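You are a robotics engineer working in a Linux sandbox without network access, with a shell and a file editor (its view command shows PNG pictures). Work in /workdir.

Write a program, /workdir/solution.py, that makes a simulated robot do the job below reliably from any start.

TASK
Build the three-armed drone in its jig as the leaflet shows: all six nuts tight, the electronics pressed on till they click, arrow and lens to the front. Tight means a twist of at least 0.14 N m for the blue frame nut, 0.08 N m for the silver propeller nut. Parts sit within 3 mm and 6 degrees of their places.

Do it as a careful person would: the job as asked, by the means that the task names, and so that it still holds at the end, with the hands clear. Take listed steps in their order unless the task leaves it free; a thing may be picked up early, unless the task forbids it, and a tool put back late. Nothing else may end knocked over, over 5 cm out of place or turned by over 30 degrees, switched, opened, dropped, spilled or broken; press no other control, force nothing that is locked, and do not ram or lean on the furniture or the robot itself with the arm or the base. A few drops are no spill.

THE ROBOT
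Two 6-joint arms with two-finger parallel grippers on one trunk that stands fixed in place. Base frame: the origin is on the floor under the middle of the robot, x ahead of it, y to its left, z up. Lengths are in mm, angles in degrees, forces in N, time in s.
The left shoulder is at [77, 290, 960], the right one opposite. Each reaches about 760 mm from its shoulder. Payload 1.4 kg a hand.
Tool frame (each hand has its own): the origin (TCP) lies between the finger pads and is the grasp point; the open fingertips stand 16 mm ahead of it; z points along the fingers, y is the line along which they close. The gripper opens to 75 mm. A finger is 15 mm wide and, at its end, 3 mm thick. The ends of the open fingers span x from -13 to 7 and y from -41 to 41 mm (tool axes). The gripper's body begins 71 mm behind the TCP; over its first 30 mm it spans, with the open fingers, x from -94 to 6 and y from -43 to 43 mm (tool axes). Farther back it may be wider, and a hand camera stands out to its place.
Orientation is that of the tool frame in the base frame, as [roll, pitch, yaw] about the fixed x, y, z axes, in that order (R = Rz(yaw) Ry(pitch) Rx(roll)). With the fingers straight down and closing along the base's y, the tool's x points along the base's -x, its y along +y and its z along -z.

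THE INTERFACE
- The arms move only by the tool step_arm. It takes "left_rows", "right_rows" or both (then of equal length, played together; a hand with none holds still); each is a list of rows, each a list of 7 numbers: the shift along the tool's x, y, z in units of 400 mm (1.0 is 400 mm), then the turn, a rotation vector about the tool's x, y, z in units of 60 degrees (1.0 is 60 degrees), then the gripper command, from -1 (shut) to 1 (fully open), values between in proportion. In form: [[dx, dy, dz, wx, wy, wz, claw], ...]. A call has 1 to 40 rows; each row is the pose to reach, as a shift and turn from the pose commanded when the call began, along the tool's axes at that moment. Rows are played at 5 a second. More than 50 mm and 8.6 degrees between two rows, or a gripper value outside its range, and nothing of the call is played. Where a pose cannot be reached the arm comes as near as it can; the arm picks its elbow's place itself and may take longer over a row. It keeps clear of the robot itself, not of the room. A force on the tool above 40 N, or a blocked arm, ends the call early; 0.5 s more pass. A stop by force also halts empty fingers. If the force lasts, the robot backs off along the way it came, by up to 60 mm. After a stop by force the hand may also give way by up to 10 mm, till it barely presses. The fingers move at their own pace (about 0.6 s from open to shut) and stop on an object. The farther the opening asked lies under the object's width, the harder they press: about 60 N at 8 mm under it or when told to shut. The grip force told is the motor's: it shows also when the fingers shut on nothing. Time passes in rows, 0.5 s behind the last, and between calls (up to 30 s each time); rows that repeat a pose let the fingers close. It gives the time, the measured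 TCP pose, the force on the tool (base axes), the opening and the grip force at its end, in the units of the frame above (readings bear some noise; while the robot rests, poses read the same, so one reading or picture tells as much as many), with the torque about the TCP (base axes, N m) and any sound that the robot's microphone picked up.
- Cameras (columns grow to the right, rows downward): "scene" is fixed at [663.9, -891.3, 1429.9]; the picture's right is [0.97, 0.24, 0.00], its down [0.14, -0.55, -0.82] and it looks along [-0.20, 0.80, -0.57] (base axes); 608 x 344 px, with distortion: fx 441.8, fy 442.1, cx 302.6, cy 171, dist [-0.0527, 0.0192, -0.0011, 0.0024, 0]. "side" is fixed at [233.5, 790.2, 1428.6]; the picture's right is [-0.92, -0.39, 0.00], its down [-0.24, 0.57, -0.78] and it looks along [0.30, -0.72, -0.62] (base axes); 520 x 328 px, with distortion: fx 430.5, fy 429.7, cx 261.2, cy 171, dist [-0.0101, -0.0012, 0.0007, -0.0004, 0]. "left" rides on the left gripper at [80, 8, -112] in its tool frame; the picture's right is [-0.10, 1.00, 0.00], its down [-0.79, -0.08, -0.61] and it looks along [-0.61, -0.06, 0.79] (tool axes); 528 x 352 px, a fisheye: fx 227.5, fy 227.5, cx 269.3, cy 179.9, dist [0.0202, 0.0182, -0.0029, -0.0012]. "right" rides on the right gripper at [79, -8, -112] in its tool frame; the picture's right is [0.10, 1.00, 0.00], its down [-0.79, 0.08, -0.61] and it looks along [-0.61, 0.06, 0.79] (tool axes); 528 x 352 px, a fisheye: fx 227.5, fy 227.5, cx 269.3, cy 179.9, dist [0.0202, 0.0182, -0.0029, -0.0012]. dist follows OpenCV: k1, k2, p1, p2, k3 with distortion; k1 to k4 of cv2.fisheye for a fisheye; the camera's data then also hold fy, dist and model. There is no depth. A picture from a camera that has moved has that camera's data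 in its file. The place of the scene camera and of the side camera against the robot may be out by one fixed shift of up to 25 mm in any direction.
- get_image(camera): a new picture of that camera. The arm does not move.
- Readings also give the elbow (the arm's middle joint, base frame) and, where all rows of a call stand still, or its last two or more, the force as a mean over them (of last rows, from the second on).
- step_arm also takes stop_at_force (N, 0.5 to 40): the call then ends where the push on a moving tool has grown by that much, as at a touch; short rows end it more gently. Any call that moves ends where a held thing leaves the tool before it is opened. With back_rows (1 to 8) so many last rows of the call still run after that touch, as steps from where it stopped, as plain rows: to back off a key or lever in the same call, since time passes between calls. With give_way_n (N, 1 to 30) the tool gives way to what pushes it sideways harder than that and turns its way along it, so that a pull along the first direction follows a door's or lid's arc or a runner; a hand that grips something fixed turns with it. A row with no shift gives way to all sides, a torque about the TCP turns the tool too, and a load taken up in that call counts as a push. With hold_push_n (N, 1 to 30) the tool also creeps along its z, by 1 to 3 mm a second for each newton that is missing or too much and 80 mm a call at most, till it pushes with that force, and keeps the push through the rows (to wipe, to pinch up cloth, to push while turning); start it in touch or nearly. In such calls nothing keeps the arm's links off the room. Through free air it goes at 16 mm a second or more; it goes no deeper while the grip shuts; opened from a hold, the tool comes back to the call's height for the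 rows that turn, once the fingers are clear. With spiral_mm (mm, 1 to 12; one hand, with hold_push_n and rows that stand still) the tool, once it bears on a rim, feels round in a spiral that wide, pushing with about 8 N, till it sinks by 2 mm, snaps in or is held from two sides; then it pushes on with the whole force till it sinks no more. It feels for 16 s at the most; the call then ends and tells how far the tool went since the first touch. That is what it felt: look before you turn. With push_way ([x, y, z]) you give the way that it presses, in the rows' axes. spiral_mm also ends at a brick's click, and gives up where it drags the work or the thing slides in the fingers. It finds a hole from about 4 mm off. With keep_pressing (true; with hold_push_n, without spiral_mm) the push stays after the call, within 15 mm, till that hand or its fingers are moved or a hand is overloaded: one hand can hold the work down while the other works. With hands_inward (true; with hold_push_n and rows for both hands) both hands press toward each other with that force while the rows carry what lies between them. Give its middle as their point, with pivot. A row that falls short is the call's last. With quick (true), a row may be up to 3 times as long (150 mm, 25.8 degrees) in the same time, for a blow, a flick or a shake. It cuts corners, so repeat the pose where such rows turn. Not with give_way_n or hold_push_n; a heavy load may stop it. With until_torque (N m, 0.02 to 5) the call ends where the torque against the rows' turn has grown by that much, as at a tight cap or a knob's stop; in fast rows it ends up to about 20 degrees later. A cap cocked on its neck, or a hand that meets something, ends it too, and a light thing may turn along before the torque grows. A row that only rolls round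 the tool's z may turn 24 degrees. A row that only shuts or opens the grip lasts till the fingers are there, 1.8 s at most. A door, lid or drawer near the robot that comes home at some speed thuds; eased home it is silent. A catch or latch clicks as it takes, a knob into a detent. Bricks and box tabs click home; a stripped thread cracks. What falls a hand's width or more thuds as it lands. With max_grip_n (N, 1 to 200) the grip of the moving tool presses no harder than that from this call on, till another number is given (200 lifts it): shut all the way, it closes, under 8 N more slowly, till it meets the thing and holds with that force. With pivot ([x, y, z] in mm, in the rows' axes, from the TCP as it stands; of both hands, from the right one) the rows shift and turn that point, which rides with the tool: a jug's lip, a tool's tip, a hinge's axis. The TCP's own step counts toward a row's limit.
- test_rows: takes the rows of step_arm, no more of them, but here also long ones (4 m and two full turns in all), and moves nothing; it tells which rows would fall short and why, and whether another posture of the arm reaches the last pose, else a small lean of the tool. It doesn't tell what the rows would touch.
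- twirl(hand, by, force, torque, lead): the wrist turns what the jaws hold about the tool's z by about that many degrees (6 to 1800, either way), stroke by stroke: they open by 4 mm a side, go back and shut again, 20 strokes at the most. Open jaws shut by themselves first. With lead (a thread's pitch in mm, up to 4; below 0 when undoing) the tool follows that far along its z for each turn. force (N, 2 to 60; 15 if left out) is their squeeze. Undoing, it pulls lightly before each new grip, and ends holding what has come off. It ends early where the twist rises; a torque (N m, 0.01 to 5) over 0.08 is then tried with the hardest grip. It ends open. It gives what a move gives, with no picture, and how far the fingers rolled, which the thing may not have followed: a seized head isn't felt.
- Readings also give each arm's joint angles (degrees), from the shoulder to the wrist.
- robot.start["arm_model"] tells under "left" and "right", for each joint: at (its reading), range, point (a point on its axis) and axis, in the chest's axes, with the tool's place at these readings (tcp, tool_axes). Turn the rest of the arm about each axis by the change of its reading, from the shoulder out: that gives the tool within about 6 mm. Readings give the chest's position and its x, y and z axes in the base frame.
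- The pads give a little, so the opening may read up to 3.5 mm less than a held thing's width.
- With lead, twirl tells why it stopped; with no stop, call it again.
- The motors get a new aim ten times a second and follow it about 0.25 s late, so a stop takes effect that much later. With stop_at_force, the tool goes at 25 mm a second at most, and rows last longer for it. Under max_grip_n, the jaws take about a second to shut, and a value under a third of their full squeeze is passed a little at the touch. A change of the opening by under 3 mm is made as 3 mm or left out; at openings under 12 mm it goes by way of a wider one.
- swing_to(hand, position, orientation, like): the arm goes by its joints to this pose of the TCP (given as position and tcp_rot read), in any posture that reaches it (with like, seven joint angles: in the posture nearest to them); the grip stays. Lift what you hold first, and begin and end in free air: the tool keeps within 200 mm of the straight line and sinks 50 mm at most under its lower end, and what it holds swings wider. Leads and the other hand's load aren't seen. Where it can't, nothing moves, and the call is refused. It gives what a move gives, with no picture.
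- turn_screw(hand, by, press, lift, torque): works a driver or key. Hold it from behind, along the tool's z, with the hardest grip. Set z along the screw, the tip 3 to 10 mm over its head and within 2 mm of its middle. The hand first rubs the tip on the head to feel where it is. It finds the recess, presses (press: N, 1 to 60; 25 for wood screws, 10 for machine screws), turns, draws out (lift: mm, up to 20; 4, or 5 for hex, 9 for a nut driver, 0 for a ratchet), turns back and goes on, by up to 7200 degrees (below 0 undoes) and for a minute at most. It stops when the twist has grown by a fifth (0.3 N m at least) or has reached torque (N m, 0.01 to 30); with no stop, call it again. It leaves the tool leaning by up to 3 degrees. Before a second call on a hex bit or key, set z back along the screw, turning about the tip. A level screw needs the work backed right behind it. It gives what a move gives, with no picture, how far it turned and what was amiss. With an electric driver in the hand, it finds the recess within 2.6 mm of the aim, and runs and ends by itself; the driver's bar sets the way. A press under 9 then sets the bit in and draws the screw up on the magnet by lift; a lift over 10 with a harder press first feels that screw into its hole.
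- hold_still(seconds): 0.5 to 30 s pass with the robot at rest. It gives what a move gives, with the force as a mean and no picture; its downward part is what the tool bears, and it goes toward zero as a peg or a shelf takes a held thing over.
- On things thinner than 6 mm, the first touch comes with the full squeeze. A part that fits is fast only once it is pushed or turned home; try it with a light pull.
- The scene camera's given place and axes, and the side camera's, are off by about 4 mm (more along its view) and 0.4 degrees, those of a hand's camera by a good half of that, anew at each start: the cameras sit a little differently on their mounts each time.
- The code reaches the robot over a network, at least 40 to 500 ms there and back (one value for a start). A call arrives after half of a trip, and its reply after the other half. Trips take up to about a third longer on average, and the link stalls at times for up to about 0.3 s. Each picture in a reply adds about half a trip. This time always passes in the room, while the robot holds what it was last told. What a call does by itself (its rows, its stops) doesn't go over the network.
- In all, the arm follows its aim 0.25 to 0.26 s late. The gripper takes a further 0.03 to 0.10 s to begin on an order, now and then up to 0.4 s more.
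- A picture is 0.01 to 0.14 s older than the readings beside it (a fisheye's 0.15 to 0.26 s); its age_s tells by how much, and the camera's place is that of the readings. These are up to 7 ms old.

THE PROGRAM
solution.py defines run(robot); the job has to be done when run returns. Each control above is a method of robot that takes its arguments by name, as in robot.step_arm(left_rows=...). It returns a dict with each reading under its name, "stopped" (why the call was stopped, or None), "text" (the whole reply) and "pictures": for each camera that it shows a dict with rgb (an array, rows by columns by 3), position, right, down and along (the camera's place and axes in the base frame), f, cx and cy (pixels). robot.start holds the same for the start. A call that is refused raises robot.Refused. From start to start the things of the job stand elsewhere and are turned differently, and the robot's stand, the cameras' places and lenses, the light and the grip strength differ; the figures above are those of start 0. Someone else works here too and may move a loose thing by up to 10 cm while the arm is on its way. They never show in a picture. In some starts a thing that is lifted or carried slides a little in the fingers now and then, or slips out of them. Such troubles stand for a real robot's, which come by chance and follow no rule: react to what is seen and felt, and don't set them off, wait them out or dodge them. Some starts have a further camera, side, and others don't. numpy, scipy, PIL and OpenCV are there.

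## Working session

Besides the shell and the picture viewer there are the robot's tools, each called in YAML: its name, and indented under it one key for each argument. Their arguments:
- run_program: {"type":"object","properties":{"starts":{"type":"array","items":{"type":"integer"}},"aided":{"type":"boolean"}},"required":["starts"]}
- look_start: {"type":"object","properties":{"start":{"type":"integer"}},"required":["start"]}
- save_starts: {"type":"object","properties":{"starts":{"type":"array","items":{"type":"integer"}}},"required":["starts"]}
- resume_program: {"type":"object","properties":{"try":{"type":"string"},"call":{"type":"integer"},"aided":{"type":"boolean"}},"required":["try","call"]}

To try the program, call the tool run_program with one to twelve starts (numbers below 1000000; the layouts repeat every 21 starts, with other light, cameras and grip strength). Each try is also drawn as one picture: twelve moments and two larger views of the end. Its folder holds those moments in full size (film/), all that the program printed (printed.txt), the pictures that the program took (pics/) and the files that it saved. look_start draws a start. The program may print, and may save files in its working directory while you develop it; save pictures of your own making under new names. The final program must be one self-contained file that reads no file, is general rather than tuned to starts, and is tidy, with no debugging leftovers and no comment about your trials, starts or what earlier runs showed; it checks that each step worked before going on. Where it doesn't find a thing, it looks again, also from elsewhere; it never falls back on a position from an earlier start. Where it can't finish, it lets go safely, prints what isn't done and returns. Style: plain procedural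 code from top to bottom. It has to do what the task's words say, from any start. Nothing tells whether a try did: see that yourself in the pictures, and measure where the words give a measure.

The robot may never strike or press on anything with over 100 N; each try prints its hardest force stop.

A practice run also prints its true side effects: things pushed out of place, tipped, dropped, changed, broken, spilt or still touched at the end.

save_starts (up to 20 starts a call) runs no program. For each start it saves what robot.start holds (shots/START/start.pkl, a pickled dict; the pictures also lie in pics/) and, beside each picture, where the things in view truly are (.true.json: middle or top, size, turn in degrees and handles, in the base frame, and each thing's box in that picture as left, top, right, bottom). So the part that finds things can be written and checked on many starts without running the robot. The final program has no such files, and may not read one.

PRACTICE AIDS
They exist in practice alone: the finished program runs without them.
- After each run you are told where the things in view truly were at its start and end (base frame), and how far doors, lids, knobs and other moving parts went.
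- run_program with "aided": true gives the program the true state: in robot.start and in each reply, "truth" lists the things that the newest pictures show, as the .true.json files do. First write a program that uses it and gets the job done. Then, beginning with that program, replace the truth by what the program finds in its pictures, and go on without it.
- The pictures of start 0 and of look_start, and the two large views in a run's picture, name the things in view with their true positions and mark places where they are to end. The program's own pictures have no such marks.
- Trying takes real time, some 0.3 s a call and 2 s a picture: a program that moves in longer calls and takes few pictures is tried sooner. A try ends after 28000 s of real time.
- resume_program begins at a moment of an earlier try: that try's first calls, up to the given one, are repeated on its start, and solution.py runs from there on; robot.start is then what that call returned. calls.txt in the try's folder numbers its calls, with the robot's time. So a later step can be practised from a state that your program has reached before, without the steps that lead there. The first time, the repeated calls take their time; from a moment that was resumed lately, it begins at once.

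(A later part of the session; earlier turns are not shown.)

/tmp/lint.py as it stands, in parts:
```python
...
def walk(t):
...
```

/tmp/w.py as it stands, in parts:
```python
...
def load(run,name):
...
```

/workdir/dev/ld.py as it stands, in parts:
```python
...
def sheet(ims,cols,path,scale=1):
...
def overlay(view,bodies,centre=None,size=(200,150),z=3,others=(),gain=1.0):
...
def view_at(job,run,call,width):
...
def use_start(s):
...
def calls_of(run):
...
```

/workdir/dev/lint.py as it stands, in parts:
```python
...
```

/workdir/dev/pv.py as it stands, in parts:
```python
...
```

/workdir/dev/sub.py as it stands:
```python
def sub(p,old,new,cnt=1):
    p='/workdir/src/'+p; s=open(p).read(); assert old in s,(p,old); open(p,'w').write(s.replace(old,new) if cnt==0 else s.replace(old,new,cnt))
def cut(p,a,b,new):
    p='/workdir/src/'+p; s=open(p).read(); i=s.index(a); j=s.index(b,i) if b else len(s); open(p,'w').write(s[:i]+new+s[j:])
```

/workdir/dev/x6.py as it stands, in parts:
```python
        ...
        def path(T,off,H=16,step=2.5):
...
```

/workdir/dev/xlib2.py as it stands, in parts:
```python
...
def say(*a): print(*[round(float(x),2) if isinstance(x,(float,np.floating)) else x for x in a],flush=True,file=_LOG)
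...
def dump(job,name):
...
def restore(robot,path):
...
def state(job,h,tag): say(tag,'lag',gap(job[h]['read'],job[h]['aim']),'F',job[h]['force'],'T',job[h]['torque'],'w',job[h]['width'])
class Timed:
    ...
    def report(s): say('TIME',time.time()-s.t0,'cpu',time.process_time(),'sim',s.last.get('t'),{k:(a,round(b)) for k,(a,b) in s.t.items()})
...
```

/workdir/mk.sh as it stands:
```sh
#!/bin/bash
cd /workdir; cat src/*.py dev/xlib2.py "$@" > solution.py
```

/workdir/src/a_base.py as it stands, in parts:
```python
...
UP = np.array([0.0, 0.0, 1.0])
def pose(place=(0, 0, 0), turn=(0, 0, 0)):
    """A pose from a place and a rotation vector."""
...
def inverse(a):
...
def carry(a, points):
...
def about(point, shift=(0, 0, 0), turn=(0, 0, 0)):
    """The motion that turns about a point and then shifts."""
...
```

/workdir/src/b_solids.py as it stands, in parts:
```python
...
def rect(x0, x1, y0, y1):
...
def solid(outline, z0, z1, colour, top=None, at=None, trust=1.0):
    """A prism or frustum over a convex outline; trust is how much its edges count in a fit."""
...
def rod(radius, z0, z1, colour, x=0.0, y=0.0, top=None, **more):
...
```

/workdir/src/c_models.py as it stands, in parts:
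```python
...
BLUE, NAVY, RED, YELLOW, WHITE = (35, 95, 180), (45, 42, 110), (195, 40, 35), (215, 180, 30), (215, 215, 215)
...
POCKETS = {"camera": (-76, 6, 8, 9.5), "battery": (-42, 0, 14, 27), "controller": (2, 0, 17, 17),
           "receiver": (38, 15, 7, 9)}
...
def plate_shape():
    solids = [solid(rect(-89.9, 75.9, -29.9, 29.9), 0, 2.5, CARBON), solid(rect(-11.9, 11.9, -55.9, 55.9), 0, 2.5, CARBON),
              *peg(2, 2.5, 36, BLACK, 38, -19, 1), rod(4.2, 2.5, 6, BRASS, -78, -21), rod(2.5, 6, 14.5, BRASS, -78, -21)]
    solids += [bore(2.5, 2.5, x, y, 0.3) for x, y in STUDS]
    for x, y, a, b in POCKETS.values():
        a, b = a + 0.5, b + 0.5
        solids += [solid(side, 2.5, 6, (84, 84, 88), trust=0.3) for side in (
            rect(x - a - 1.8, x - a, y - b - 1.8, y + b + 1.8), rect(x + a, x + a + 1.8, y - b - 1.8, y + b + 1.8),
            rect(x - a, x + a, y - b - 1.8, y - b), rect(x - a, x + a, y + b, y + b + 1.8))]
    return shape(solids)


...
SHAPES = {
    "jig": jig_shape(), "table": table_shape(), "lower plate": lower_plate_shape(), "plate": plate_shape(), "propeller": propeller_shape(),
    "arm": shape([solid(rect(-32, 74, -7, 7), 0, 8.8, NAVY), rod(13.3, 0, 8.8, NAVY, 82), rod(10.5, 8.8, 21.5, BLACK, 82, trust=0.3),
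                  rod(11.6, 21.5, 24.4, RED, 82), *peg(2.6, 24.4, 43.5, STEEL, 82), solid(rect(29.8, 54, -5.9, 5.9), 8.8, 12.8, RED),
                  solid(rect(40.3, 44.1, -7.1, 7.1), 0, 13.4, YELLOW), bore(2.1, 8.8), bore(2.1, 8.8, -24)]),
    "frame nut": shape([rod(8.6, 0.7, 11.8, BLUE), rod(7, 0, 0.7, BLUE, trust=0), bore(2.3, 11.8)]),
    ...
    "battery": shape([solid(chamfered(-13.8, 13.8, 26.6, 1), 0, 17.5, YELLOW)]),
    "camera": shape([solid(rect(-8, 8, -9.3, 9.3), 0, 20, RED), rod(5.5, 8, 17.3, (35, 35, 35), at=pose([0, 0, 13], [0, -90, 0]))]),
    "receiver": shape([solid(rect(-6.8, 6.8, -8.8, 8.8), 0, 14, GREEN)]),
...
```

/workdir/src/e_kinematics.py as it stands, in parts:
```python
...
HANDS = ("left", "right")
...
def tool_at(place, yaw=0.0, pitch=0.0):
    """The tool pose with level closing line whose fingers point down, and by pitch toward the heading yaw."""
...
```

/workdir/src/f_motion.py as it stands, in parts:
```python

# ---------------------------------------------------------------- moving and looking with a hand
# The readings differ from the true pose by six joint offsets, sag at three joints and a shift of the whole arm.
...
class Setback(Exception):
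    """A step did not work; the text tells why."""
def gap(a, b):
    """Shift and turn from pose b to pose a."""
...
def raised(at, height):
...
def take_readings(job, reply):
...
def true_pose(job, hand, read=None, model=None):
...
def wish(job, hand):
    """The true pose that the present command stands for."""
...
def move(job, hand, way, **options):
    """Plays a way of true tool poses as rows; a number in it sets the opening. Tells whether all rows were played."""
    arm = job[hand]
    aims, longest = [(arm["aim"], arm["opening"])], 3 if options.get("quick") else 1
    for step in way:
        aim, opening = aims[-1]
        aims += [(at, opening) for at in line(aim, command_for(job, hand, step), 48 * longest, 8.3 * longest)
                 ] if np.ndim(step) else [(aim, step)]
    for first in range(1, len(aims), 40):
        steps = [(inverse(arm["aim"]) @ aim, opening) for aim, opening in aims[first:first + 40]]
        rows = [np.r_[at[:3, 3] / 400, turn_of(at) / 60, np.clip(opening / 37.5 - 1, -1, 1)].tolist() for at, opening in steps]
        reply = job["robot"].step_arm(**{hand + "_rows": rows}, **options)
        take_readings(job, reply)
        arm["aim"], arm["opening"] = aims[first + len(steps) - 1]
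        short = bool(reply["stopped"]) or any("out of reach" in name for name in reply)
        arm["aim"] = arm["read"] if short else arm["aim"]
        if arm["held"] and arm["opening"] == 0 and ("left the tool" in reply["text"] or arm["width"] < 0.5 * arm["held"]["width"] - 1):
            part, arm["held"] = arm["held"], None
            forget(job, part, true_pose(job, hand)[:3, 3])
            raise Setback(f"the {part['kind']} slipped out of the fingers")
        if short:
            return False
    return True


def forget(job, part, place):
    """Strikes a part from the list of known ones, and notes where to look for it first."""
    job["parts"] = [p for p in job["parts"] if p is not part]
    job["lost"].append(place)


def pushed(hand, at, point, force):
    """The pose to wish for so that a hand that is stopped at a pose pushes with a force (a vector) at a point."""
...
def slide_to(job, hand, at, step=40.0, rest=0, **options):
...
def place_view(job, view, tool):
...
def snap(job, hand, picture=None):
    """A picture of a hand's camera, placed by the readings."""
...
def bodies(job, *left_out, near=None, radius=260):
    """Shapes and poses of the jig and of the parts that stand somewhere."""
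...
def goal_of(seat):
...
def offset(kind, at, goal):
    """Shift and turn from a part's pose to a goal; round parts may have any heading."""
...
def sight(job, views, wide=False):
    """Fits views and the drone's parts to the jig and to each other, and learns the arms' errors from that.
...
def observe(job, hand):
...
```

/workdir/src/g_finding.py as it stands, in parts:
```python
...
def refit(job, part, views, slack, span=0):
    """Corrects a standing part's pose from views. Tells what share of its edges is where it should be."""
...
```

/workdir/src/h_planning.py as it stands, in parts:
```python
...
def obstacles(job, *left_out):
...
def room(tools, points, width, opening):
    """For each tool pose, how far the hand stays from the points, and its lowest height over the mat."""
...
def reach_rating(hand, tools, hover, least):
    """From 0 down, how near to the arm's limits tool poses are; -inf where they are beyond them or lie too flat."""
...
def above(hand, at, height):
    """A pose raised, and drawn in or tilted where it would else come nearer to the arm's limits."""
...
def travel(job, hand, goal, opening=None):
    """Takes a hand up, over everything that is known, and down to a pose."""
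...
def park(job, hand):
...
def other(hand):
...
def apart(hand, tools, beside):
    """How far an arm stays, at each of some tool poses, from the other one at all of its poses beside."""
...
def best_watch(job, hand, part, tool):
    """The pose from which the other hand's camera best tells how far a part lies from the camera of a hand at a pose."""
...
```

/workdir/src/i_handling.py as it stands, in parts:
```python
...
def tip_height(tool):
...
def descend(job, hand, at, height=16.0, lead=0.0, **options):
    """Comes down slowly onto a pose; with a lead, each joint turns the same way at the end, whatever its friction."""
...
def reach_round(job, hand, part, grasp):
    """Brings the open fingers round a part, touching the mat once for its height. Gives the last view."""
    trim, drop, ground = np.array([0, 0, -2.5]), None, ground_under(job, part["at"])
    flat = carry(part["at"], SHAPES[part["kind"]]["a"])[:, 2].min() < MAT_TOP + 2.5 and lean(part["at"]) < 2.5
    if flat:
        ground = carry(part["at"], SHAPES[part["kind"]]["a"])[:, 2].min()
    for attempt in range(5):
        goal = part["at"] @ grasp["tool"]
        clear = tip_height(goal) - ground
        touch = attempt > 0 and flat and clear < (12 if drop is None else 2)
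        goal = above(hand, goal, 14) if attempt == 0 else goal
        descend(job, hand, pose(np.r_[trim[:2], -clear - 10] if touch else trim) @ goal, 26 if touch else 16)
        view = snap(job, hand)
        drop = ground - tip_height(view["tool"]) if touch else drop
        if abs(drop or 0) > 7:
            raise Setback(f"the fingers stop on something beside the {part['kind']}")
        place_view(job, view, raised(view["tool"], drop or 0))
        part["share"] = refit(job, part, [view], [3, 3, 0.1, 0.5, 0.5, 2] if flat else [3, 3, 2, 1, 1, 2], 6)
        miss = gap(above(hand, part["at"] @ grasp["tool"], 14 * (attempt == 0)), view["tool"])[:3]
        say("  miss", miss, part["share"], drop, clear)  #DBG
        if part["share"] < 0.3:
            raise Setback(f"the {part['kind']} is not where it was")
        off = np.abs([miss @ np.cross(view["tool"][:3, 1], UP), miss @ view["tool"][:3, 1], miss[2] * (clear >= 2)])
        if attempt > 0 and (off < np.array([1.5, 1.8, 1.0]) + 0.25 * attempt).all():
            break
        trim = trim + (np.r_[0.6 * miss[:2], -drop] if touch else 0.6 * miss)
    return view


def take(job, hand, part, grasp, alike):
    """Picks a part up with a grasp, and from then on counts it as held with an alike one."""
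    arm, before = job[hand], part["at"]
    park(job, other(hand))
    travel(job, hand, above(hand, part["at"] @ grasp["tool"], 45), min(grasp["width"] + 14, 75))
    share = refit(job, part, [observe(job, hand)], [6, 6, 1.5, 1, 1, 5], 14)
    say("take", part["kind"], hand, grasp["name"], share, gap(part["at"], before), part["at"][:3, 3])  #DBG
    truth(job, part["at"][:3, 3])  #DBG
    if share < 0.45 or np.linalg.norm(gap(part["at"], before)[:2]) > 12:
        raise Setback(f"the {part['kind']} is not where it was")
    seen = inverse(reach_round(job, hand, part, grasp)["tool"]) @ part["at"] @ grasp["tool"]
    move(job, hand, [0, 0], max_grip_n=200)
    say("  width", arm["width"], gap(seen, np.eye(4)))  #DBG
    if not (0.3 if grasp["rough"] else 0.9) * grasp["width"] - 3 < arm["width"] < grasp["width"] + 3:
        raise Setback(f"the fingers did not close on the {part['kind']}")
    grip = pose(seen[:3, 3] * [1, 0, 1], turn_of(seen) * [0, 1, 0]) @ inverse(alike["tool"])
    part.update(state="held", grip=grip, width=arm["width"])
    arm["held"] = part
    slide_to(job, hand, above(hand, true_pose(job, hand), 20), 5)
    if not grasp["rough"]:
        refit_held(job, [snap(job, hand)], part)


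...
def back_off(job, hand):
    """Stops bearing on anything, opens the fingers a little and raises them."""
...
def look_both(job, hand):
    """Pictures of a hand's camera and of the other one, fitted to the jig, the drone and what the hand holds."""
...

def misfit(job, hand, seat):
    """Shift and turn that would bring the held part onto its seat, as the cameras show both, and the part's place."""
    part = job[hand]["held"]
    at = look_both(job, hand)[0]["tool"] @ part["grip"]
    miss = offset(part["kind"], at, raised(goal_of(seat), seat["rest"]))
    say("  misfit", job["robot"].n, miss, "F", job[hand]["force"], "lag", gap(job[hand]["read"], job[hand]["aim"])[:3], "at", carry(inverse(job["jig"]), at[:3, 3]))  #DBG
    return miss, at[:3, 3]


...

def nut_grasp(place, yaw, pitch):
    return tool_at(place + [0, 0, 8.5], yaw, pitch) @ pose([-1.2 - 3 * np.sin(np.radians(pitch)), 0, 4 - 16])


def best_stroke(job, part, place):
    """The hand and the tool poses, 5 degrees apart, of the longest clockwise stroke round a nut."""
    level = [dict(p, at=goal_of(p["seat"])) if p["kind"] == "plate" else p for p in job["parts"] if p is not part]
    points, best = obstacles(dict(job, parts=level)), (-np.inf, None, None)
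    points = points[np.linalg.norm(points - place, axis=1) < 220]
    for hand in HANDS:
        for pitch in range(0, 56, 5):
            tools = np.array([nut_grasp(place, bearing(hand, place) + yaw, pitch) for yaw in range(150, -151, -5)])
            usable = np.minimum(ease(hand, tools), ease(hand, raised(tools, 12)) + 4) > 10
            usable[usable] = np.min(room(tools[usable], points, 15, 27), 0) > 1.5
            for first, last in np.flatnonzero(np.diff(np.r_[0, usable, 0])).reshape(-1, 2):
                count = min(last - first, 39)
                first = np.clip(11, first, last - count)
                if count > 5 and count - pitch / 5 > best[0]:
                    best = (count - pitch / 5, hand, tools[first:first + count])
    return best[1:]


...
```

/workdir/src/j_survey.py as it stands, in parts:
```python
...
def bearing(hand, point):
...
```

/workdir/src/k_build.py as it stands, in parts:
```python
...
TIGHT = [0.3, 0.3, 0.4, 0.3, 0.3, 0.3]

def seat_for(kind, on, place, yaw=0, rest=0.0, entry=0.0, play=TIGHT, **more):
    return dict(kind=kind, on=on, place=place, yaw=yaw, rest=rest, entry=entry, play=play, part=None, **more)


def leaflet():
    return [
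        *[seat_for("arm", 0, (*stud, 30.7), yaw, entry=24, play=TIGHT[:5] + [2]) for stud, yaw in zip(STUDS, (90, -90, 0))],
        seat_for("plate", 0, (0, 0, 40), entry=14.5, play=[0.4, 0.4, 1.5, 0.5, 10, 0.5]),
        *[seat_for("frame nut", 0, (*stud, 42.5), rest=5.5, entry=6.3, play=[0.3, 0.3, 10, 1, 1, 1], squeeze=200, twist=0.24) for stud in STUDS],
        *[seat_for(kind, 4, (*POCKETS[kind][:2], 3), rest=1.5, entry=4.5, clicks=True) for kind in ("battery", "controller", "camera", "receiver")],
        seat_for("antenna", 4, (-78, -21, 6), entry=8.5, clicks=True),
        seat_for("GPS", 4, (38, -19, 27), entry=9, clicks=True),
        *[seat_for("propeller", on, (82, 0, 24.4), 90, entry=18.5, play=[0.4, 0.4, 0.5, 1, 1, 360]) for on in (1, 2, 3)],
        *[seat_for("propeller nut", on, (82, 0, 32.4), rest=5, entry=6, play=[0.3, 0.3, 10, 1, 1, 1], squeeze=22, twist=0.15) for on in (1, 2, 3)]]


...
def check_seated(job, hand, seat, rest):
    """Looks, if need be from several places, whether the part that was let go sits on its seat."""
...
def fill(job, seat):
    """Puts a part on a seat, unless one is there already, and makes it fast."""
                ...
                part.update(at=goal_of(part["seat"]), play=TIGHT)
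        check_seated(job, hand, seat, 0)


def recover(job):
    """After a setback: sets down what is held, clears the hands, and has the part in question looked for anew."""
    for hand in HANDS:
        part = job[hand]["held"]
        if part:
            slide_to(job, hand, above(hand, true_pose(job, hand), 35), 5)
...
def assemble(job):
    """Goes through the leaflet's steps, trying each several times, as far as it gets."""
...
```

```bash
cd /workdir && cat dev/ld.py; grep -E "^    (slid|depth|held)|^  (miss|width)" runs/032_start0/log.txt | head -24; python dev/pv.py 032_start0 464 493 c
```

```text
import glob,sys,pickle,json
sys.path.insert(0,'/workdir/dev')
for _f in sorted(glob.glob('/workdir/src/*.py')):
    exec(compile(open(_f).read(),_f,'exec'))
def sheet(ims,cols,path,scale=1):
    ims=[np.clip(i,0,255).astype(np.uint8) for i in ims]
    ims=[cv2.resize(i,None,fx=scale,fy=scale,interpolation=cv2.INTER_CUBIC) if scale!=1 else i for i in ims]
    H=max(i.shape[0] for i in ims);W=max(i.shape[1] for i in ims)
    rows=(len(ims)+cols-1)//cols
    out=np.zeros((rows*H,cols*W,3),np.uint8)
    for k,i in enumerate(ims):
        out[k//cols*H:k//cols*H+i.shape[0],k%cols*W:k%cols*W+i.shape[1]]=i
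        cv2.putText(out,str(k),(k%cols*W+3,k//cols*H+14),0,0.5,(255,255,0),1)
    cv2.imwrite(path,out[:,:,::-1])
def overlay(view,bodies,centre=None,size=(200,150),z=3,others=(),gain=1.0):
    c=view['c'] if centre is None else project(view,np.array(centre,float))
    o=c-np.array(size)/2
    M=np.array([[z,0,-o[0]*z],[0,z,-o[1]*z]],float)
    im=np.clip(cv2.warpAffine(view['rgb']*gain,M,(int(size[0]*z),int(size[1]*z)),flags=cv2.INTER_CUBIC),0,255).astype(np.uint8).copy()
    for k,(f,a) in enumerate(bodies):
        e=outline(view,f,a,list(others)+[b for j,b in enumerate(bodies) if j!=k],spacing=max(1.0,4/z),most=3000)
        for p in e['pixels']:
            q=(p-o)*z
            if 0<=q[0]<im.shape[1]-1 and 0<=q[1]<im.shape[0]-1: im[int(round(q[1])),int(round(q[0]))]=(0,255,0)
    return im
def orthov(view,at,w,h,res):
    u,v=np.meshgrid(np.arange(-w/2,w/2,res),np.arange(h/2,-h/2,-res))
    X=carry(at,np.stack([u,v,0*u],-1))
    return cv2.remap(view['rgb'],np.float32(project(view,X)),None,cv2.INTER_CUBIC)
np.set_printoptions(suppress=True,precision=2,linewidth=200)
def say(*a): print(*[round(float(x),2) if isinstance(x,(float,np.floating)) else x for x in a],flush=True)
def load_pic(path):
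    p=json.load(open(path[:-4]+'.json')); p['rgb']=cv2.imread(path)[:,:,::-1].copy(); return p
_NM={}
def load_view(job,path,width,start=0):
    h='left' if 'left' in path else 'right'
    if (start,h) not in _NM:
        st=pickle.load(open(f'/workdir/shots/{start}/start.pkl','rb')); j={k:{} for k in HANDS}; take_readings(j,st)
        _NM[start,h]=inverse(j[h]['read'])@make_view(st['pictures'][h])['at']
    p=load_pic(path); job[h].update(read=make_view(p)['at']@inverse(_NM[start,h]),width=width)
    return snap(job,h,p)
_x=open('/workdir/dev/xlib2.py').read(); exec(_x[_x.index('NAMES='):_x.index('def dump')])
def cal_survey(s):
    import os
    f=f'/tmp/cal{s}.pkl'
    if os.path.exists(f): return pickle.load(open(f,'rb'))
    D=pickle.load(open(f'/workdir/runs/022_start{s}/survey.pkl','rb'))
    class R: start=D['start']
    job=begin(R); true=pickle.load(open('/workdir/dev/SS.pkl','rb'))[s][0]; del job['robot']
    at=pose([6,-5,0])@true@pose(turn=[0,0,3]); job['model'][:3]=at[0,3],at[1,3],heading(at); set_jig(job,at); V=[]
    for k,r in enumerate(D['views']):
        job[r['hand']].update(read=r['read'],width=r['width']); v=snap(job,r['hand'],r['picture']); anchor(job,v,k%10<3); set_jig(job,jig_pose(job['model'])); V.append(v)
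    for v in V: place_view(job,v,job['jig']@v['seen'] if v['seen'] is not None else true_pose(job,v['hand'],v['read']))
    pickle.dump((job,V,dict(truth=D['truth'])),open(f,'wb')); return job,V,D
def truth(*a): pass
def pic_at(run,call):
    import re
    run='/workdir/runs/'+run
    calls=[int(re.match(r'\s*(\d+)',l).group(1)) for l in open(run+'/calls.txt') if 'get_image' in l]
    pics=sorted(glob.glob(run+'/pics/*.png'),key=lambda p:int(re.match(r'\d+',p.split('/')[-1]).group()))
    return pics[len(pics)-len(calls)+calls.index(call)]
def view_at(job,run,call,width):
    path=pic_at(run,call); h='left' if 'left' in path else 'right'; run='/workdir/runs/'+run
    p0=load_pic(f'{run}/pics/000_{h}.png'); S=json.load(open(run+'/start.json')) if False else None
    p=load_pic(path); job[h].update(read=make_view(p)['at']@inverse(NOMINAL[h]),width=width)
    return snap(job,h,p)
def _nom():
    st=pickle.load(open('/workdir/shots/0/start.pkl','rb')); j={k:{} for k in HANDS}; take_readings(j,st)
    return {h:inverse(j[h]['read'])@make_view(st['pictures'][h])['at'] for h in HANDS}
NOMINAL=_nom()
def use_start(s):
    st=pickle.load(open(f'/workdir/shots/{s%21}/start.pkl','rb')); j={k:{} for k in HANDS}; take_readings(j,st)
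    NOMINAL.update({h:inverse(j[h]['read'])@make_view(st['pictures'][h])['at'] for h in HANDS})
def calls_of(run):
    import re
    return [int(re.match(r'\s*(\d+)',l).group(1)) for l in open('/workdir/runs/'+run+'/calls.txt') if 'get_image' in l]
def load_job(run,name):
    job=pickle.load(open(f'/workdir/runs/{run}/{name}.pkl','rb')); job['robot']=type('R',(),dict(n=0))
    s=int(run.split('start')[1]); p={h:load_pic(f'/workdir/runs/{run}/pics/000_{h}.png') for h in HANDS}
    if s<21: use_start(s)
    return job
def lastdump(run,pat,call):
    f=[(int(x[:-4].split('_')[-1]),x.split('/')[-1][:-4]) for x in glob.glob(f'/workdir/runs/{run}/{pat}*.pkl')]
    return max(x for x in f if x[0]<=call)[1]
def pair(run,call):
    job=load_job(run,lastdump(run,'held',call)); h=[h for h in HANDS if job[h]['held']][0]
    return job,h,[view_at(job,run,call-1,job[h]['width']),view_at(job,run,call,75)]
  miss [-2.63 -0.79 -2.87] 0.83 None 7.83
  miss [0.02 3.37 7.87] 0.8 -1.67 7.85
  miss [ 0.19  0.7  -1.53] 0.82 -1.67 7.86
  miss [ 0.74 -0.06  0.12] 0.8 -1.67 7.88
  width 18.2 [ 0.39  0.62 -0.2  -0.03 -0.21  0.01]
    held [-0.07  0.23 -0.06  0.02  0.04 -0.  ] 0.75
    slid [ 0.11 -0.14 -1.42 -0.05 -1.51  0.19] 0.64
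    depth 0.38 65.0 -0.3
    held [ 0.23 -0.13 -1.7  -0.06 -1.76  0.4 ] 0.64
    depth 0.51 70.0 0.81
    held [-0.38 -0.07  0.67 -0.01 -0.14  0.15] 0.65
    slid [ 0.77  0.24 -1.1  -0.02  0.01  0.1 ] 0.63
    depth 0.47 65.0 1.01
    held [ 0.22  0.   -0.27  0.01  0.26  0.2 ] 0.63
    depth 0.53 70.0 0.57
    held [-0.43 -0.17  0.43  0.22 -0.61 -0.02] 0.61
    depth 0.57 69.0 0.04
    held [-0.06 -0.08  0.02  0.19 -0.24  0.08] 0.58
    depth 0.59 64.0 -0.06
    held [-0.09 -0.   -0.1   0.17 -0.44 -0.08] 0.57
    depth 0.58 51.0 -0.27
    held [ 0.23  0.02 -0.19 -0.03  0.24  0.24] 0.61
    depth 0.56 50.0 0.65
    held [-0.23 -0.14  0.55  0.01  0.23  0.25] 0.57
12
```

View /tmp/pv.png

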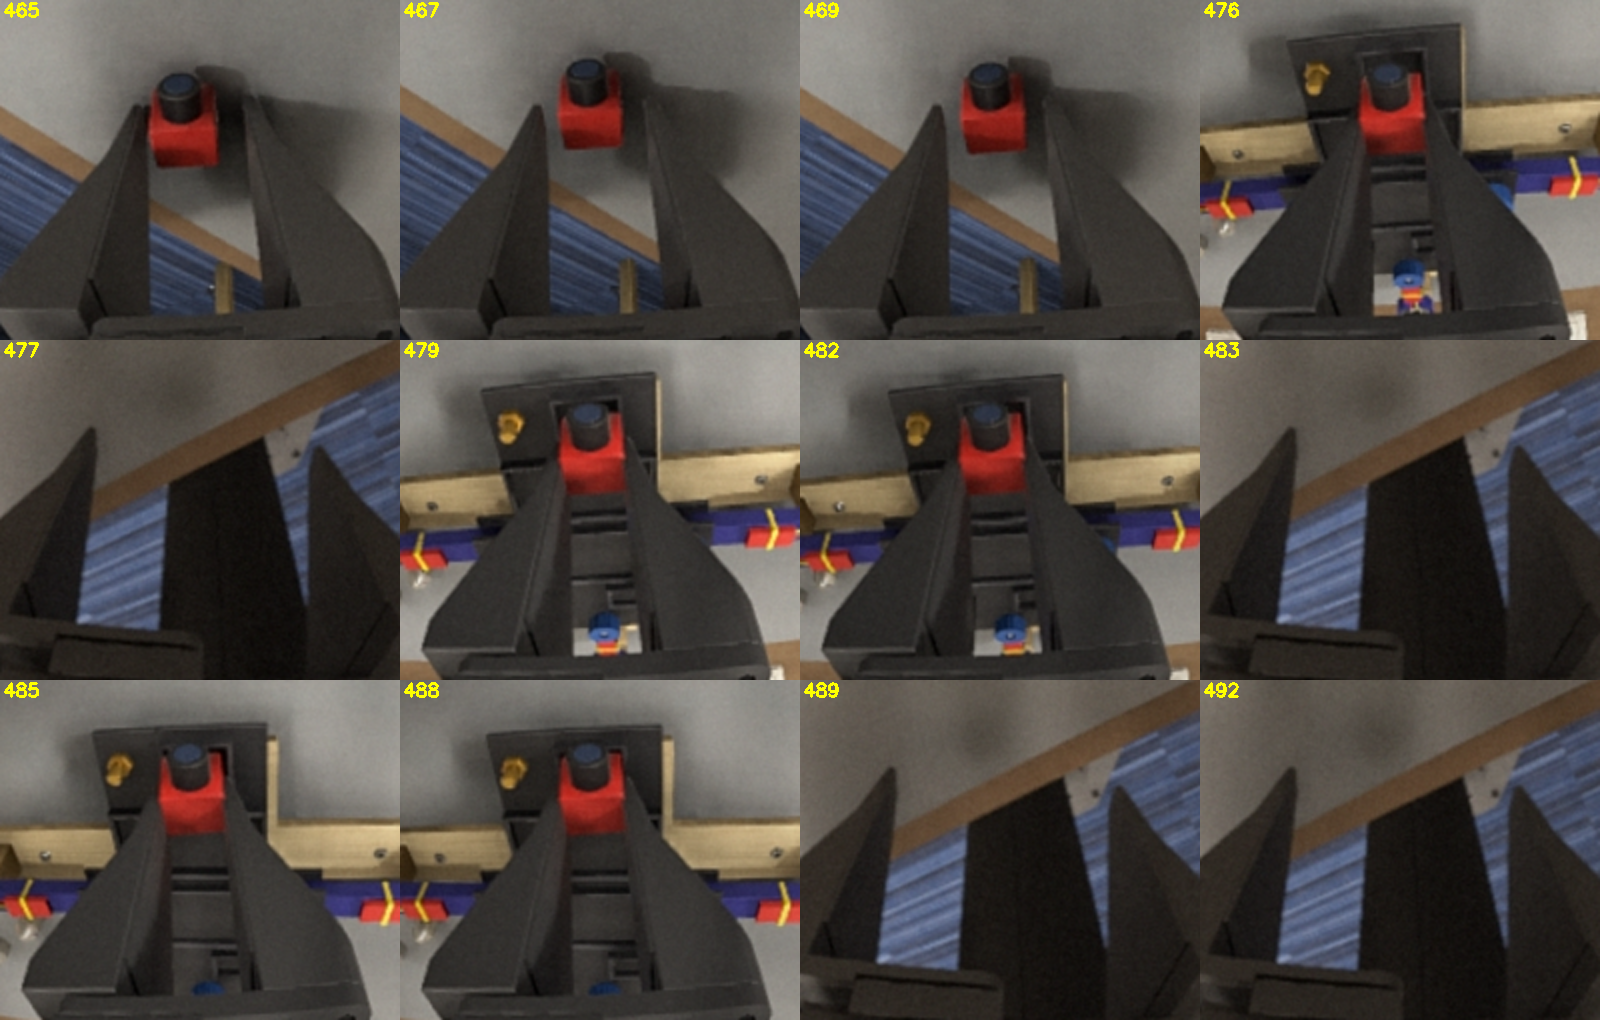

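```bash
cd /workdir && cat > /tmp/o1.py <<'EOF'
exec(open('/workdir/dev/ld.py').read())
_t=take_readings
job=pickle.load(open('/workdir/runs/030_start0/seat9_533.pkl','rb')); job['robot']=type('R',(),dict(n=0)); use_start(0)
job['parts']=[p for p in job['parts'] if p['kind'] not in('battery','controller','camera')]
run='032_start0'; C=calls_of(run); print([c for c in C if 560<c<575])
ims=[]
cam=job['jig']@pose([-76.5,6.5,44])
for c,w in ((563,17.8),(564,75),(568,27),(569,75)):
    v=view_at(job,run,c,w); sight(job,[v])
    part=dict(kind='camera',state='loose',at=cam); s=refit(job,part,[v],[1,1,.3,.5,.5,2]); print(c,v['hand'],s,gap(part['at'],cam))
    B=[(SHAPES['camera'],part['at'])]+[b for b in bodies(job) if b[0] is SHAPES['plate']]
    ims+= [overlay(v,[],carry(cam,[-3,0,8]),(80,70),5,gain=1.5),overlay(v,B,carry(cam,[-3,0,8]),(80,70),5,gain=1.5)]
sheet(ims,4,'/tmp/a.png')
EOF
sed -i 's/^def _nom():/def take_readings0(j,st): j["clicked"]=False; take_readings(j,dict(st,text=""))\ndef _nom():/; s/take_readings(j,st)$/take_readings0(j,st)/' dev/ld.py; sed -i 's/j\["clicked"\]=False; take_readings0/j["clicked"]=False; take_readings/' dev/ld.py; python /tmp/o1.py
```

```text
[563, 564, 568, 569, 572, 574]Traceback (most recent call last):
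  File "/tmp/o1.py", line 9, in <module>
    v=view_at(job,run,c,w); sight(job,[v])
  File "<string>", line 64, in view_at
  File "<string>", line 33, in load_pic
FileNotFoundError: [Errno 2] No such file or directory: '/workdir/runs/032_start0/pics/000_left.json'
```

View /tmp/a.png

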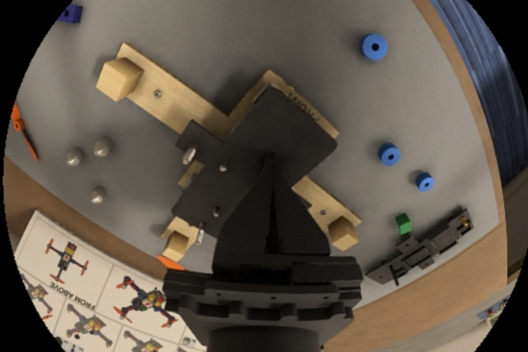

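```bash
cd /workdir && ls runs/032_start0/pics | wc -l; ls runs/032_start0/pics | head -12; ls runs/032_start0/pics | tail -4; grep -c get_image runs/032_start0/calls.txt; head -3 runs/032_start0/calls.txt; ls runs/032_start0/pics/*.png | wc -l; du -sh runs; df -h /workdir | tail -1
```

```text
236
510_right.json
510_right.png
512_left.json
512_left.png
514_left.json
514_left.png
516_left.json
516_left.png
518_left.json
518_left.png
520_left.json
520_left.png
731_left.json
731_left.png
732_right.json
732_right.png
264
1 2.0 s step_arm
2 4.2 s step_arm
3 4.3 s get_image
118
1.9G	runs
/dev/vda        252G  4.5G   77G   6% /
```

```bash
cd /workdir && sed -i "/^    p0=load_pic/d; s/; p={h:load_pic(f'\/workdir\/runs\/{run}\/pics\/000_{h}.png') for h in HANDS}//" dev/ld.py && python /tmp/o1.py
```

```text
[563, 564, 568, 569, 572, 574]
    sight [0.75] [1028.] [-0.44 -1.27  0.53 -0.07 -0.1  -0.15]
563 left 0.35682946124529974 [ 0.34 -0.46  0.06  0.    0.08 -0.72]
    sight [0.63] [474.] [ 0.86  0.11  0.43  0.08 -0.57 -0.08]
564 right 0.5414824712209757 [ 0.05  0.61  0.14  0.01  0.14 -2.87]
    sight [0.73] [1178.] [-0.76 -0.8  -0.56  0.07  0.17 -0.17]
568 left 0.45471271639356153 [-0.3   0.63  0.02 -0.12  0.02  1.01]
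    sight [0.69] [476.] [ 0.79  0.52  0.34  0.13 -0.35 -0.02]
569 right 0.9397590361219335 [ 0.47  1.49  0.32  0.09 -0.13 -0.5 ]
```

View /tmp/a.png

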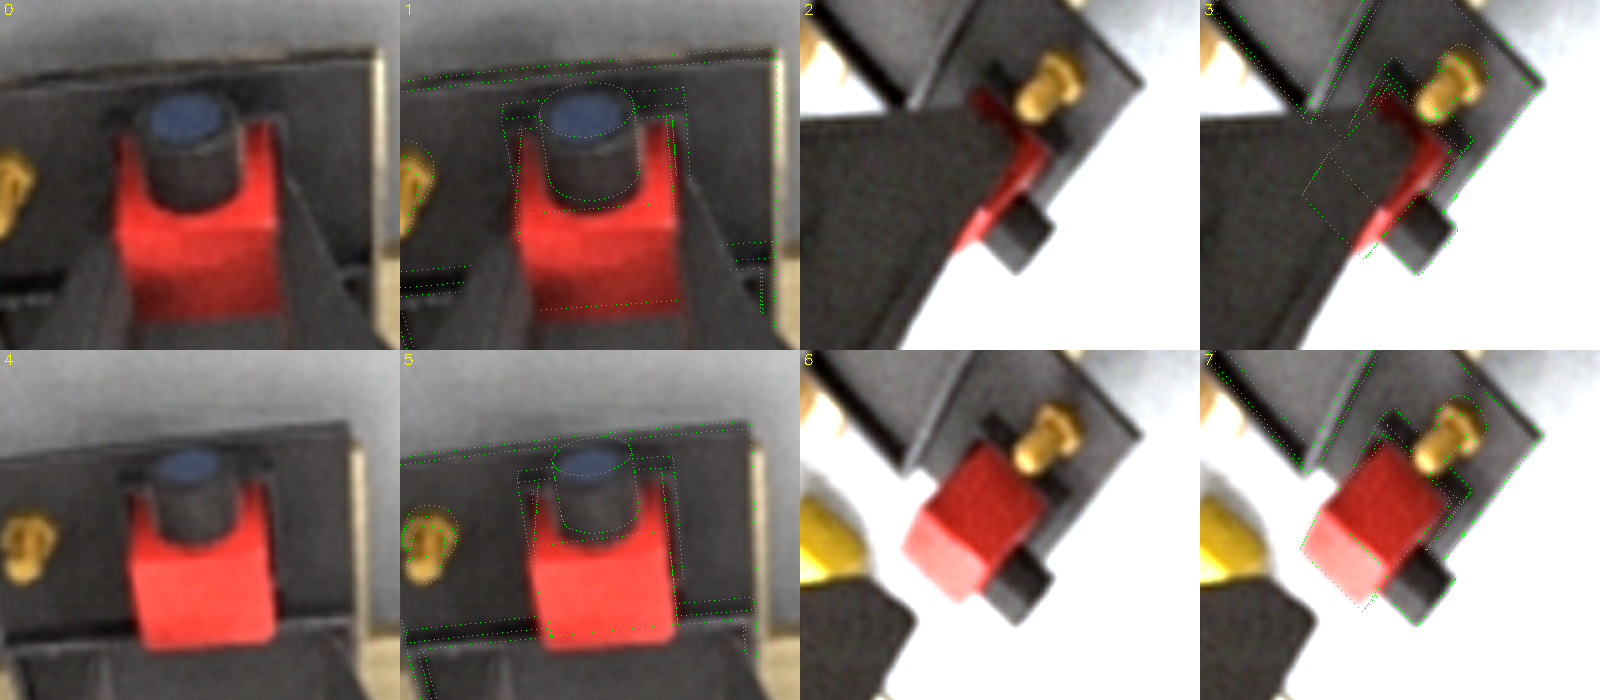

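```bash
cd /workdir && cat > /tmp/e4.py <<'EOF'
import sys; sys.path.insert(0,'/workdir/dev')
from sub import *
sub('c_models.py','solid(rect(-8, 8, -9.3, 9.3), 0, 20, RED), rod(5.5, 8, 17.3, (35, 35, 35), at=pose([0, 0, 13], [0, -90, 0]))','solid(rect(-8, 8, -9.3, 9.3), 0, 20.8, RED), rod(5.5, 8, 17.3, (35, 35, 35), at=pose([0, 0, 13.8], [0, -90, 0]))')
sub('c_models.py','solid(side, 2.5, 6, (84','solid(side, 2.5, 7, (84')
# resync
sub('f_motion.py','''        arm["aim"] = arm["read"] if short else arm["aim"]
''','''        if short:
            stay(job, hand, reply[hand + "_joint angles"])
''')
sub('f_motion.py','''def forget(''','''def stay(job, hand, joints):
    """Makes a hand's present pose the commanded one, which is not known after a stop."""
    at = job[hand]["aim"] = job[hand]["read"]
    try:
        take_readings(job, job["robot"].swing_to(hand=hand, position=at[:3, 3].tolist(), like=list(joints),
                                                 orientation=Rotation.from_matrix(at[:3, :3]).as_euler("xyz", degrees=True).tolist()))
    except job["robot"].Refused:
        pass


def forget(''')
# reach_round
cut('i_handling.py','    for attempt in range(5):\n        goal = part["at"] @ grasp["tool"]','def take(','''    hover = 14
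    for attempt in range(7):
        goal = part["at"] @ grasp["tool"]
        clear = tip_height(goal) - ground
        touch = not hover and flat and clear < (12 if drop is None else 2)
        descend(job, hand, pose(np.r_[trim[:2], -clear - 10] if touch else trim) @ above(hand, goal, hover), 26 if touch else 16)
        view = snap(job, hand)
        drop = ground - tip_height(view["tool"]) if touch else drop
        if abs(drop or 0) > 7:
            raise Setback(f"the fingers stop on something beside the {part['kind']}")
        place_view(job, view, raised(view["tool"], drop or 0))
        part["share"] = refit(job, part, [view], [3, 3, 0.1, 0.5, 0.5, 2] if flat else [3, 3, 2, 1, 1, 2], 6)
        miss = gap(above(hand, part["at"] @ grasp["tool"], hover), view["tool"])[:3]
        say("  miss", miss, part["share"], drop, clear)  #DBG
        if part["share"] < 0.3:
            raise Setback(f"the {part['kind']} is not where it was")
        off = np.abs([miss @ np.cross(view["tool"][:3, 1], UP), miss @ view["tool"][:3, 1], miss[2] * (clear >= 2)])
        if not hover and (off < np.array([1.5, 1.8, 1.0]) + 0.25 * attempt).all():
            return view
        trim = trim + (np.r_[0.6 * miss[:2], -drop] if touch else 0.6 * miss)
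        hover *= off[1] > 4
    raise Setback(f"the fingers do not get round the {part['kind']}")


''')
cut('i_handling.py','def misfit(','# ------','''def misfit(job, hand, seat, slant=np.eye(4)):
    """Shift and turn that would bring the held part onto its seat, as the cameras show both, and the part's place."""
    part = job[hand]["held"]
    at = look_both(job, hand)[0]["tool"] @ part["grip"]
    miss = offset(part["kind"], at, slant @ raised(goal_of(seat), seat["rest"]))
    say("  misfit", job["robot"].n, miss, "F", job[hand]["force"], "lag", gap(job[hand]["read"], job[hand]["aim"])[:3], "at", carry(inverse(job["jig"]), at[:3, 3]))  #DBG
    return miss, at[:3, 3]


def line_up(job, hand, seat, slant=np.eye(4)):
    """Holds the part right over its seat, with the other hand watching. Gives the wish that would seat it."""
    height, part = seat["entry"] + 4.5, job[hand]["held"]
    at = raised(slant @ goal_of(seat) @ inverse(part["grip"]), seat["rest"] + height - 2.5)
    travel(job, hand, above(hand, at, 22))
    watch = best_watch(job, hand, part, raised(at, -2))
    if watch is not None:
        travel(job, other(hand), watch, 75)
        say("  watch", watch[:3, 3], gap(true_pose(job, other(hand)), watch))  #DBG
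    for gain in (1.0, 0.7, 0.5):
        descend(job, hand, at, 20, 1)
        miss, place = misfit(job, hand, seat, slant)
        miss[2] += height
        at = about(place, gain * miss[:3], gain * miss[3:]) @ wish(job, hand)
        if np.linalg.norm(miss[:2]) < 1.5 and np.abs(miss[2:]).max() < 1.5:
            break
    return raised(at, -height)


def onto_peg(job, hand, seat):
    """Lowers the held part onto its peg, hop by hop where it stays on the tip. Gives the last misfit."""
    home, entry, entered = line_up(job, hand, seat), seat["entry"], False
    for hop in range(6):
        if not entered:
            descend(job, hand, raised(home, entry - 4.5), 25, 1)
            miss, place = misfit(job, hand, seat)
        if entered or miss[2] > 2.2 - entry:
            if entered:
                slide_to(job, hand, raised(home, 12), 2.5)
            slide_to(job, hand, raised(home, -3.5), 2.5, 1)
            miss, place = misfit(job, hand, seat)
            entered = miss[2] > 12 - entry
        if is_down(seat, miss) or seat["clicks"] and hop > 1 and np.linalg.norm(miss[:2]) < 0.8:
            break
        home = about(place, (0.7 - 0.05 * hop) * miss[:3] * [1, 1, 0], 0.7 * miss[3:] * UP) @ home
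    return miss


def into_pocket(job, hand, seat, choice):
    """Dips a corner of the held part into its pocket, pushes it into the pocket's corner and levels it. Gives the misfit."""
    part, goal, (a, b), ways = job[hand]["held"], raised(goal_of(seat), seat["rest"]), POCKETS[seat["kind"]][2:], []
    points = obstacles(job)
    for x, y in itertools.product((1, -1), repeat=2):
        corner, way, turn = carry(goal, [x * a, y * b, 0]), goal[:3, :3] @ [x, y, 0], goal[:3, :3] @ np.degrees([-y / b, x / a, 0])
        tool = raised(about(corner, -1.7 * way, turn) @ goal @ inverse(part["grip"]), seat["entry"] - 2)
        free = min(*room(tool[None], points, part["width"], part["width"])[0], 5) + reach_rating(hand, tool, 25, 3)
        ways.append((free, corner, way, turn))
    _, corner, way, turn = sorted(ways, key=lambda entry: -entry[0])[choice % 3]
    say("  corner", [round(w[0], 1) for w in ways], way)  #DBG
    descend(job, hand, raised(line_up(job, hand, seat, about(corner, -1.7 * way, turn)), seat["entry"] - 5), 25, 1)
    at, shares = true_pose(job, hand), [*np.linspace(0, 1, 8), 1]
    move(job, hand, [pushed(hand, at, corner, 2.2 * share * way - 1.2 * UP) for share in shares])
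    at = true_pose(job, hand)
    move(job, hand, [pushed(hand, about(corner, turn=-share * turn) @ at, corner, (2 - 1.5 * share) * way - (1 + 3 * share) * UP)
                     for share in shares])
    return misfit(job, hand, seat)[0]


def is_down(seat, miss):
    return miss[2] > -min(3.5, 0.5 * seat["entry"]) and np.linalg.norm(miss[:2]) < 3


def insert(job, hand, seat):
    """Brings the held part down on its seat, and presses it home if it has to click."""
    for attempt in range(5 if seat["kind"] in POCKETS else 3):
        miss = into_pocket(job, hand, seat, attempt) if seat["kind"] in POCKETS else onto_peg(job, hand, seat)
        if seat["clicks"] and (is_down(seat, miss) or np.linalg.norm(miss[:2]) < 1.2):
            press(job, hand, seat)
            if job["clicked"]:
                return
            miss = misfit(job, hand, seat)[0]
        if is_down(seat, miss):
            return
    raise Setback(f"the {seat['kind']} does not go onto its seat")


# ---------------------------------------------------------------- pressing parts home

def pinch_at(point, yaw, pitch):
    return tool_at(point, yaw, pitch) @ pose([-1.2 - 3 * np.sin(np.radians(pitch)), 0, 4 - 16])


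def hold_down(job, hand):
    """Takes hold of a motor and bears on it, so that a push on the nose does not tip the drone."""
    points, beside = obstacles(job), true_pose(job, other(hand))[None]
    motors = [carry(part["at"], [82, 0, 18]) for part in job["built"] if part["kind"] == "arm"]
    tools = np.array([pinch_at(motor, bearing(hand, motor) + yaw, pitch)
                      for motor in motors for yaw in range(-105, 106, 15) for pitch in range(-10, 51, 10)])
    free = np.minimum(apart(hand, tools, beside), apart(hand, raised(tools, 40), beside))
    rating = reach_rating(hand, tools, 40, 8) + np.minimum(free, 50) / 5 + 5 * -tools[:, 2, 2]
    for k in np.argsort(-rating)[:np.isfinite(rating).sum()]:
        if room(np.array([raised(tools[k], height) for height in (0, 15, 30)]), points, 27, 40)[0].min() > 1.5:
            say("  hold", k // 105, free[k], rating[k])  #DBG
            travel(job, hand, above(hand, tools[k], 40), 40)
            descend(job, hand, raised(tools[k], -2), 30)
            move(job, hand, [0, 0], max_grip_n=200)
            at = true_pose(job, hand)
            if 18 < job[hand]["width"] < 28:
                move(job, hand, [pushed(hand, at, motors[k * len(motors) // len(tools)], -force * UP) for force in (*range(2, 13, 2), 12)])
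            state(job, hand, "  holding")  #DBG
            return


def press(job, hand, seat):
    """Pushes straight down on a seat, harder and harder, until there is a click."""
    point, nose = goal_of(seat)[:3, 3], seat["place"][0] < -55
    if nose:
        hold_down(job, other(hand))
    at, force, played = true_pose(job, hand), 2, True
    while played and force < 30 and not job["clicked"]:
        played = move(job, hand, [pushed(hand, at, point, -(force + more) * UP) for more in (1, 2, 3, 3)])
        force += 3
        say("  press", force, gap(true_pose(job, hand), at), job[hand]["force"])  #DBG
    move(job, hand, [pushed(hand, at, point, -less * UP) for less in (*range(force * played, 2, -3), 2, 2)])
    say("  unloaded", gap(true_pose(job, hand), at), job[hand]["force"])  #DBG
    if nose and job[other(hand)]["opening"] == 0:
        back_off(job, other(hand))


def press_on_top(job, seat):
    """Presses a part that rests on its seat with the tips of shut fingers. Gives the hand that did it."""
    part, ways = seat["part"], []
    top, points = carry(part["at"], [0, 0, SHAPES[part["kind"]]["a"][:, 2].max()]), obstacles(job, part)
    for hand in HANDS:
        tools = np.array([tool_at(top, bearing(hand, top) + yaw, pitch) @ pose([-1 - 6 * np.tanh(pitch / 8), 0, -15])
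                          for yaw in (0, -30, 30, -60, 60) for pitch in range(0, 51, 10)])
        rating = reach_rating(hand, tools, 30, 8) + np.minimum(room(tools, points, 0, 0)[0], 5) + 10 * -tools[:, 2, 2]
        ways.append((rating.max(), hand, tools[rating.argmax()]))
    _, hand, tool = max(ways, key=lambda entry: entry[0])
    say("TOP PRESS", hand)  #DBG
    park(job, other(hand))
    travel(job, hand, above(hand, tool, 30), 0)
    descend(job, hand, raised(tool, 8), 20, 1)
    miss = gap(tool, observe(job, hand)["tool"])[:3] * [1, 1, 0]
    descend(job, hand, pose(miss - 5 * UP) @ tool, 28, 1)
    press(job, hand, seat)
    slide_to(job, hand, above(hand, true_pose(job, hand), 35), 5)
    return hand


''')
cut('i_handling.py','def nut_grasp','def best_stroke','')
sub('i_handling.py','nut_grasp(place, bearing','pinch_at(place + 8.5 * UP, bearing')
sub('k_build.py','play=TIGHT, **more):\n    return dict(kind=kind, on=on, place=place, yaw=yaw, rest=rest, entry=entry, play=play, part=None, **more)',
 'play=TIGHT, clicks=False, **more):\n    return dict(kind=kind, on=on, place=place, yaw=yaw, rest=rest, entry=entry, play=play, clicks=clicks, part=None, **more)')
sub('k_build.py','rest=1.5, entry=4.5','rest=1.5, entry=4')
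sub('k_build.py','''        check_seated(job, hand, seat, 0)

''','''        check_seated(job, hand, seat, 0)
    for _ in range(2):
        if seat["clicks"] and not job["clicked"]:
            check_seated(job, press_on_top(job, seat), seat, 0)
    if seat["clicks"] and not job["clicked"]:
        print(f"The {seat['kind']} sits in its place, but was not heard to click.")

''')
EOF
python /tmp/e4.py; sed -i 's/^from sub/from sub/' /tmp/e4.py
cat > dev/x20.py <<'EOF'
def run(robot):
    robot=Timed(robot); job=restore(robot,'/workdir/runs/029_start0/seat7_459.pkl'); job['clicked']=False; take_readings(job,dict(robot.start,text=''))
    job['seats']=job['seats'][:7]+leaflet()[7:]
    assemble(job)
    dump(job,'end')
    recover(job)
    for hand in HANDS: park(job,hand)
    robot.report()
EOF
sed -i 's/for attempt in range(5):\n            try/X/' src/k_build.py; ./mk.sh dev/x20.py && python dev/lint.py; sed -n '/^def reach_round/,/^def take/p' src/i_handling.py
```

```text
unused: ['json', 'of', 'resume', 'run', 'tr', 'truth_parts']
def reach_round(job, hand, part, grasp):
    """Brings the open fingers round a part, touching the mat once for its height. Gives the last view."""
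    trim, drop, ground = np.array([0, 0, -2.5]), None, ground_under(job, part["at"])
    flat = carry(part["at"], SHAPES[part["kind"]]["a"])[:, 2].min() < MAT_TOP + 2.5 and lean(part["at"]) < 2.5
    if flat:
        ground = carry(part["at"], SHAPES[part["kind"]]["a"])[:, 2].min()
    hover = 14
    for attempt in range(7):
        goal = part["at"] @ grasp["tool"]
        clear = tip_height(goal) - ground
        touch = not hover and flat and clear < (12 if drop is None else 2)
        descend(job, hand, pose(np.r_[trim[:2], -clear - 10] if touch else trim) @ above(hand, goal, hover), 26 if touch else 16)
        view = snap(job, hand)
        drop = ground - tip_height(view["tool"]) if touch else drop
        if abs(drop or 0) > 7:
            raise Setback(f"the fingers stop on something beside the {part['kind']}")
        place_view(job, view, raised(view["tool"], drop or 0))
        part["share"] = refit(job, part, [view], [3, 3, 0.1, 0.5, 0.5, 2] if flat else [3, 3, 2, 1, 1, 2], 6)
        miss = gap(above(hand, part["at"] @ grasp["tool"], hover), view["tool"])[:3]
        say("  miss", miss, part["share"], drop, clear)  #DBG
        if part["share"] < 0.3:
            raise Setback(f"the {part['kind']} is not where it was")
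        off = np.abs([miss @ np.cross(view["tool"][:3, 1], UP), miss @ view["tool"][:3, 1], miss[2] * (clear >= 2)])
        if not hover and (off < np.array([1.5, 1.8, 1.0]) + 0.25 * attempt).all():
            return view
        trim = trim + (np.r_[0.6 * miss[:2], -drop] if touch else 0.6 * miss)
        hover *= off[1] > 4
    raise Setback(f"the fingers do not get round the {part['kind']}")


def take(job, hand, part, grasp, alike):
```

```bash
cd /workdir && cat >> dev/xlib2.py <<'EOF'
def go_on(job,last=19,tries=2):
    for seat in job['seats'][len(job['built'])-1:last]:
        seat['base']=job['built'][seat['on']]; dump(job,'seat%d'%(len(job['built'])-1))
        for attempt in range(tries):
            try:
                fill(job,seat); break
            except Setback as reason:
                say('SETBACK',reason,job['robot'].n); recover(job)
        job['built'].append(seat['part'] or dict(kind='none'))
    dump(job,'end')
    for hand in HANDS: park(job,hand)
    job['robot'].report()
def take_up(robot,path,n=None):
    robot=Timed(robot); job=restore(robot,'/workdir/runs/'+path); job.setdefault('clicked',False); take_readings(job,dict(robot.start,text=''))
    k=len(job['built'])-1
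    for old,new in zip(job['seats'][k:],leaflet()[k:]): old.update({a:b for a,b in new.items() if a not in('part','yaw')})
    return job
EOF
cat > dev/x20.py <<'EOF'
def run(robot):
    go_on(take_up(robot,'029_start0/seat7_459.pkl'),17)
EOF
./mk.sh dev/x20.py
```

```text
(no output)
```

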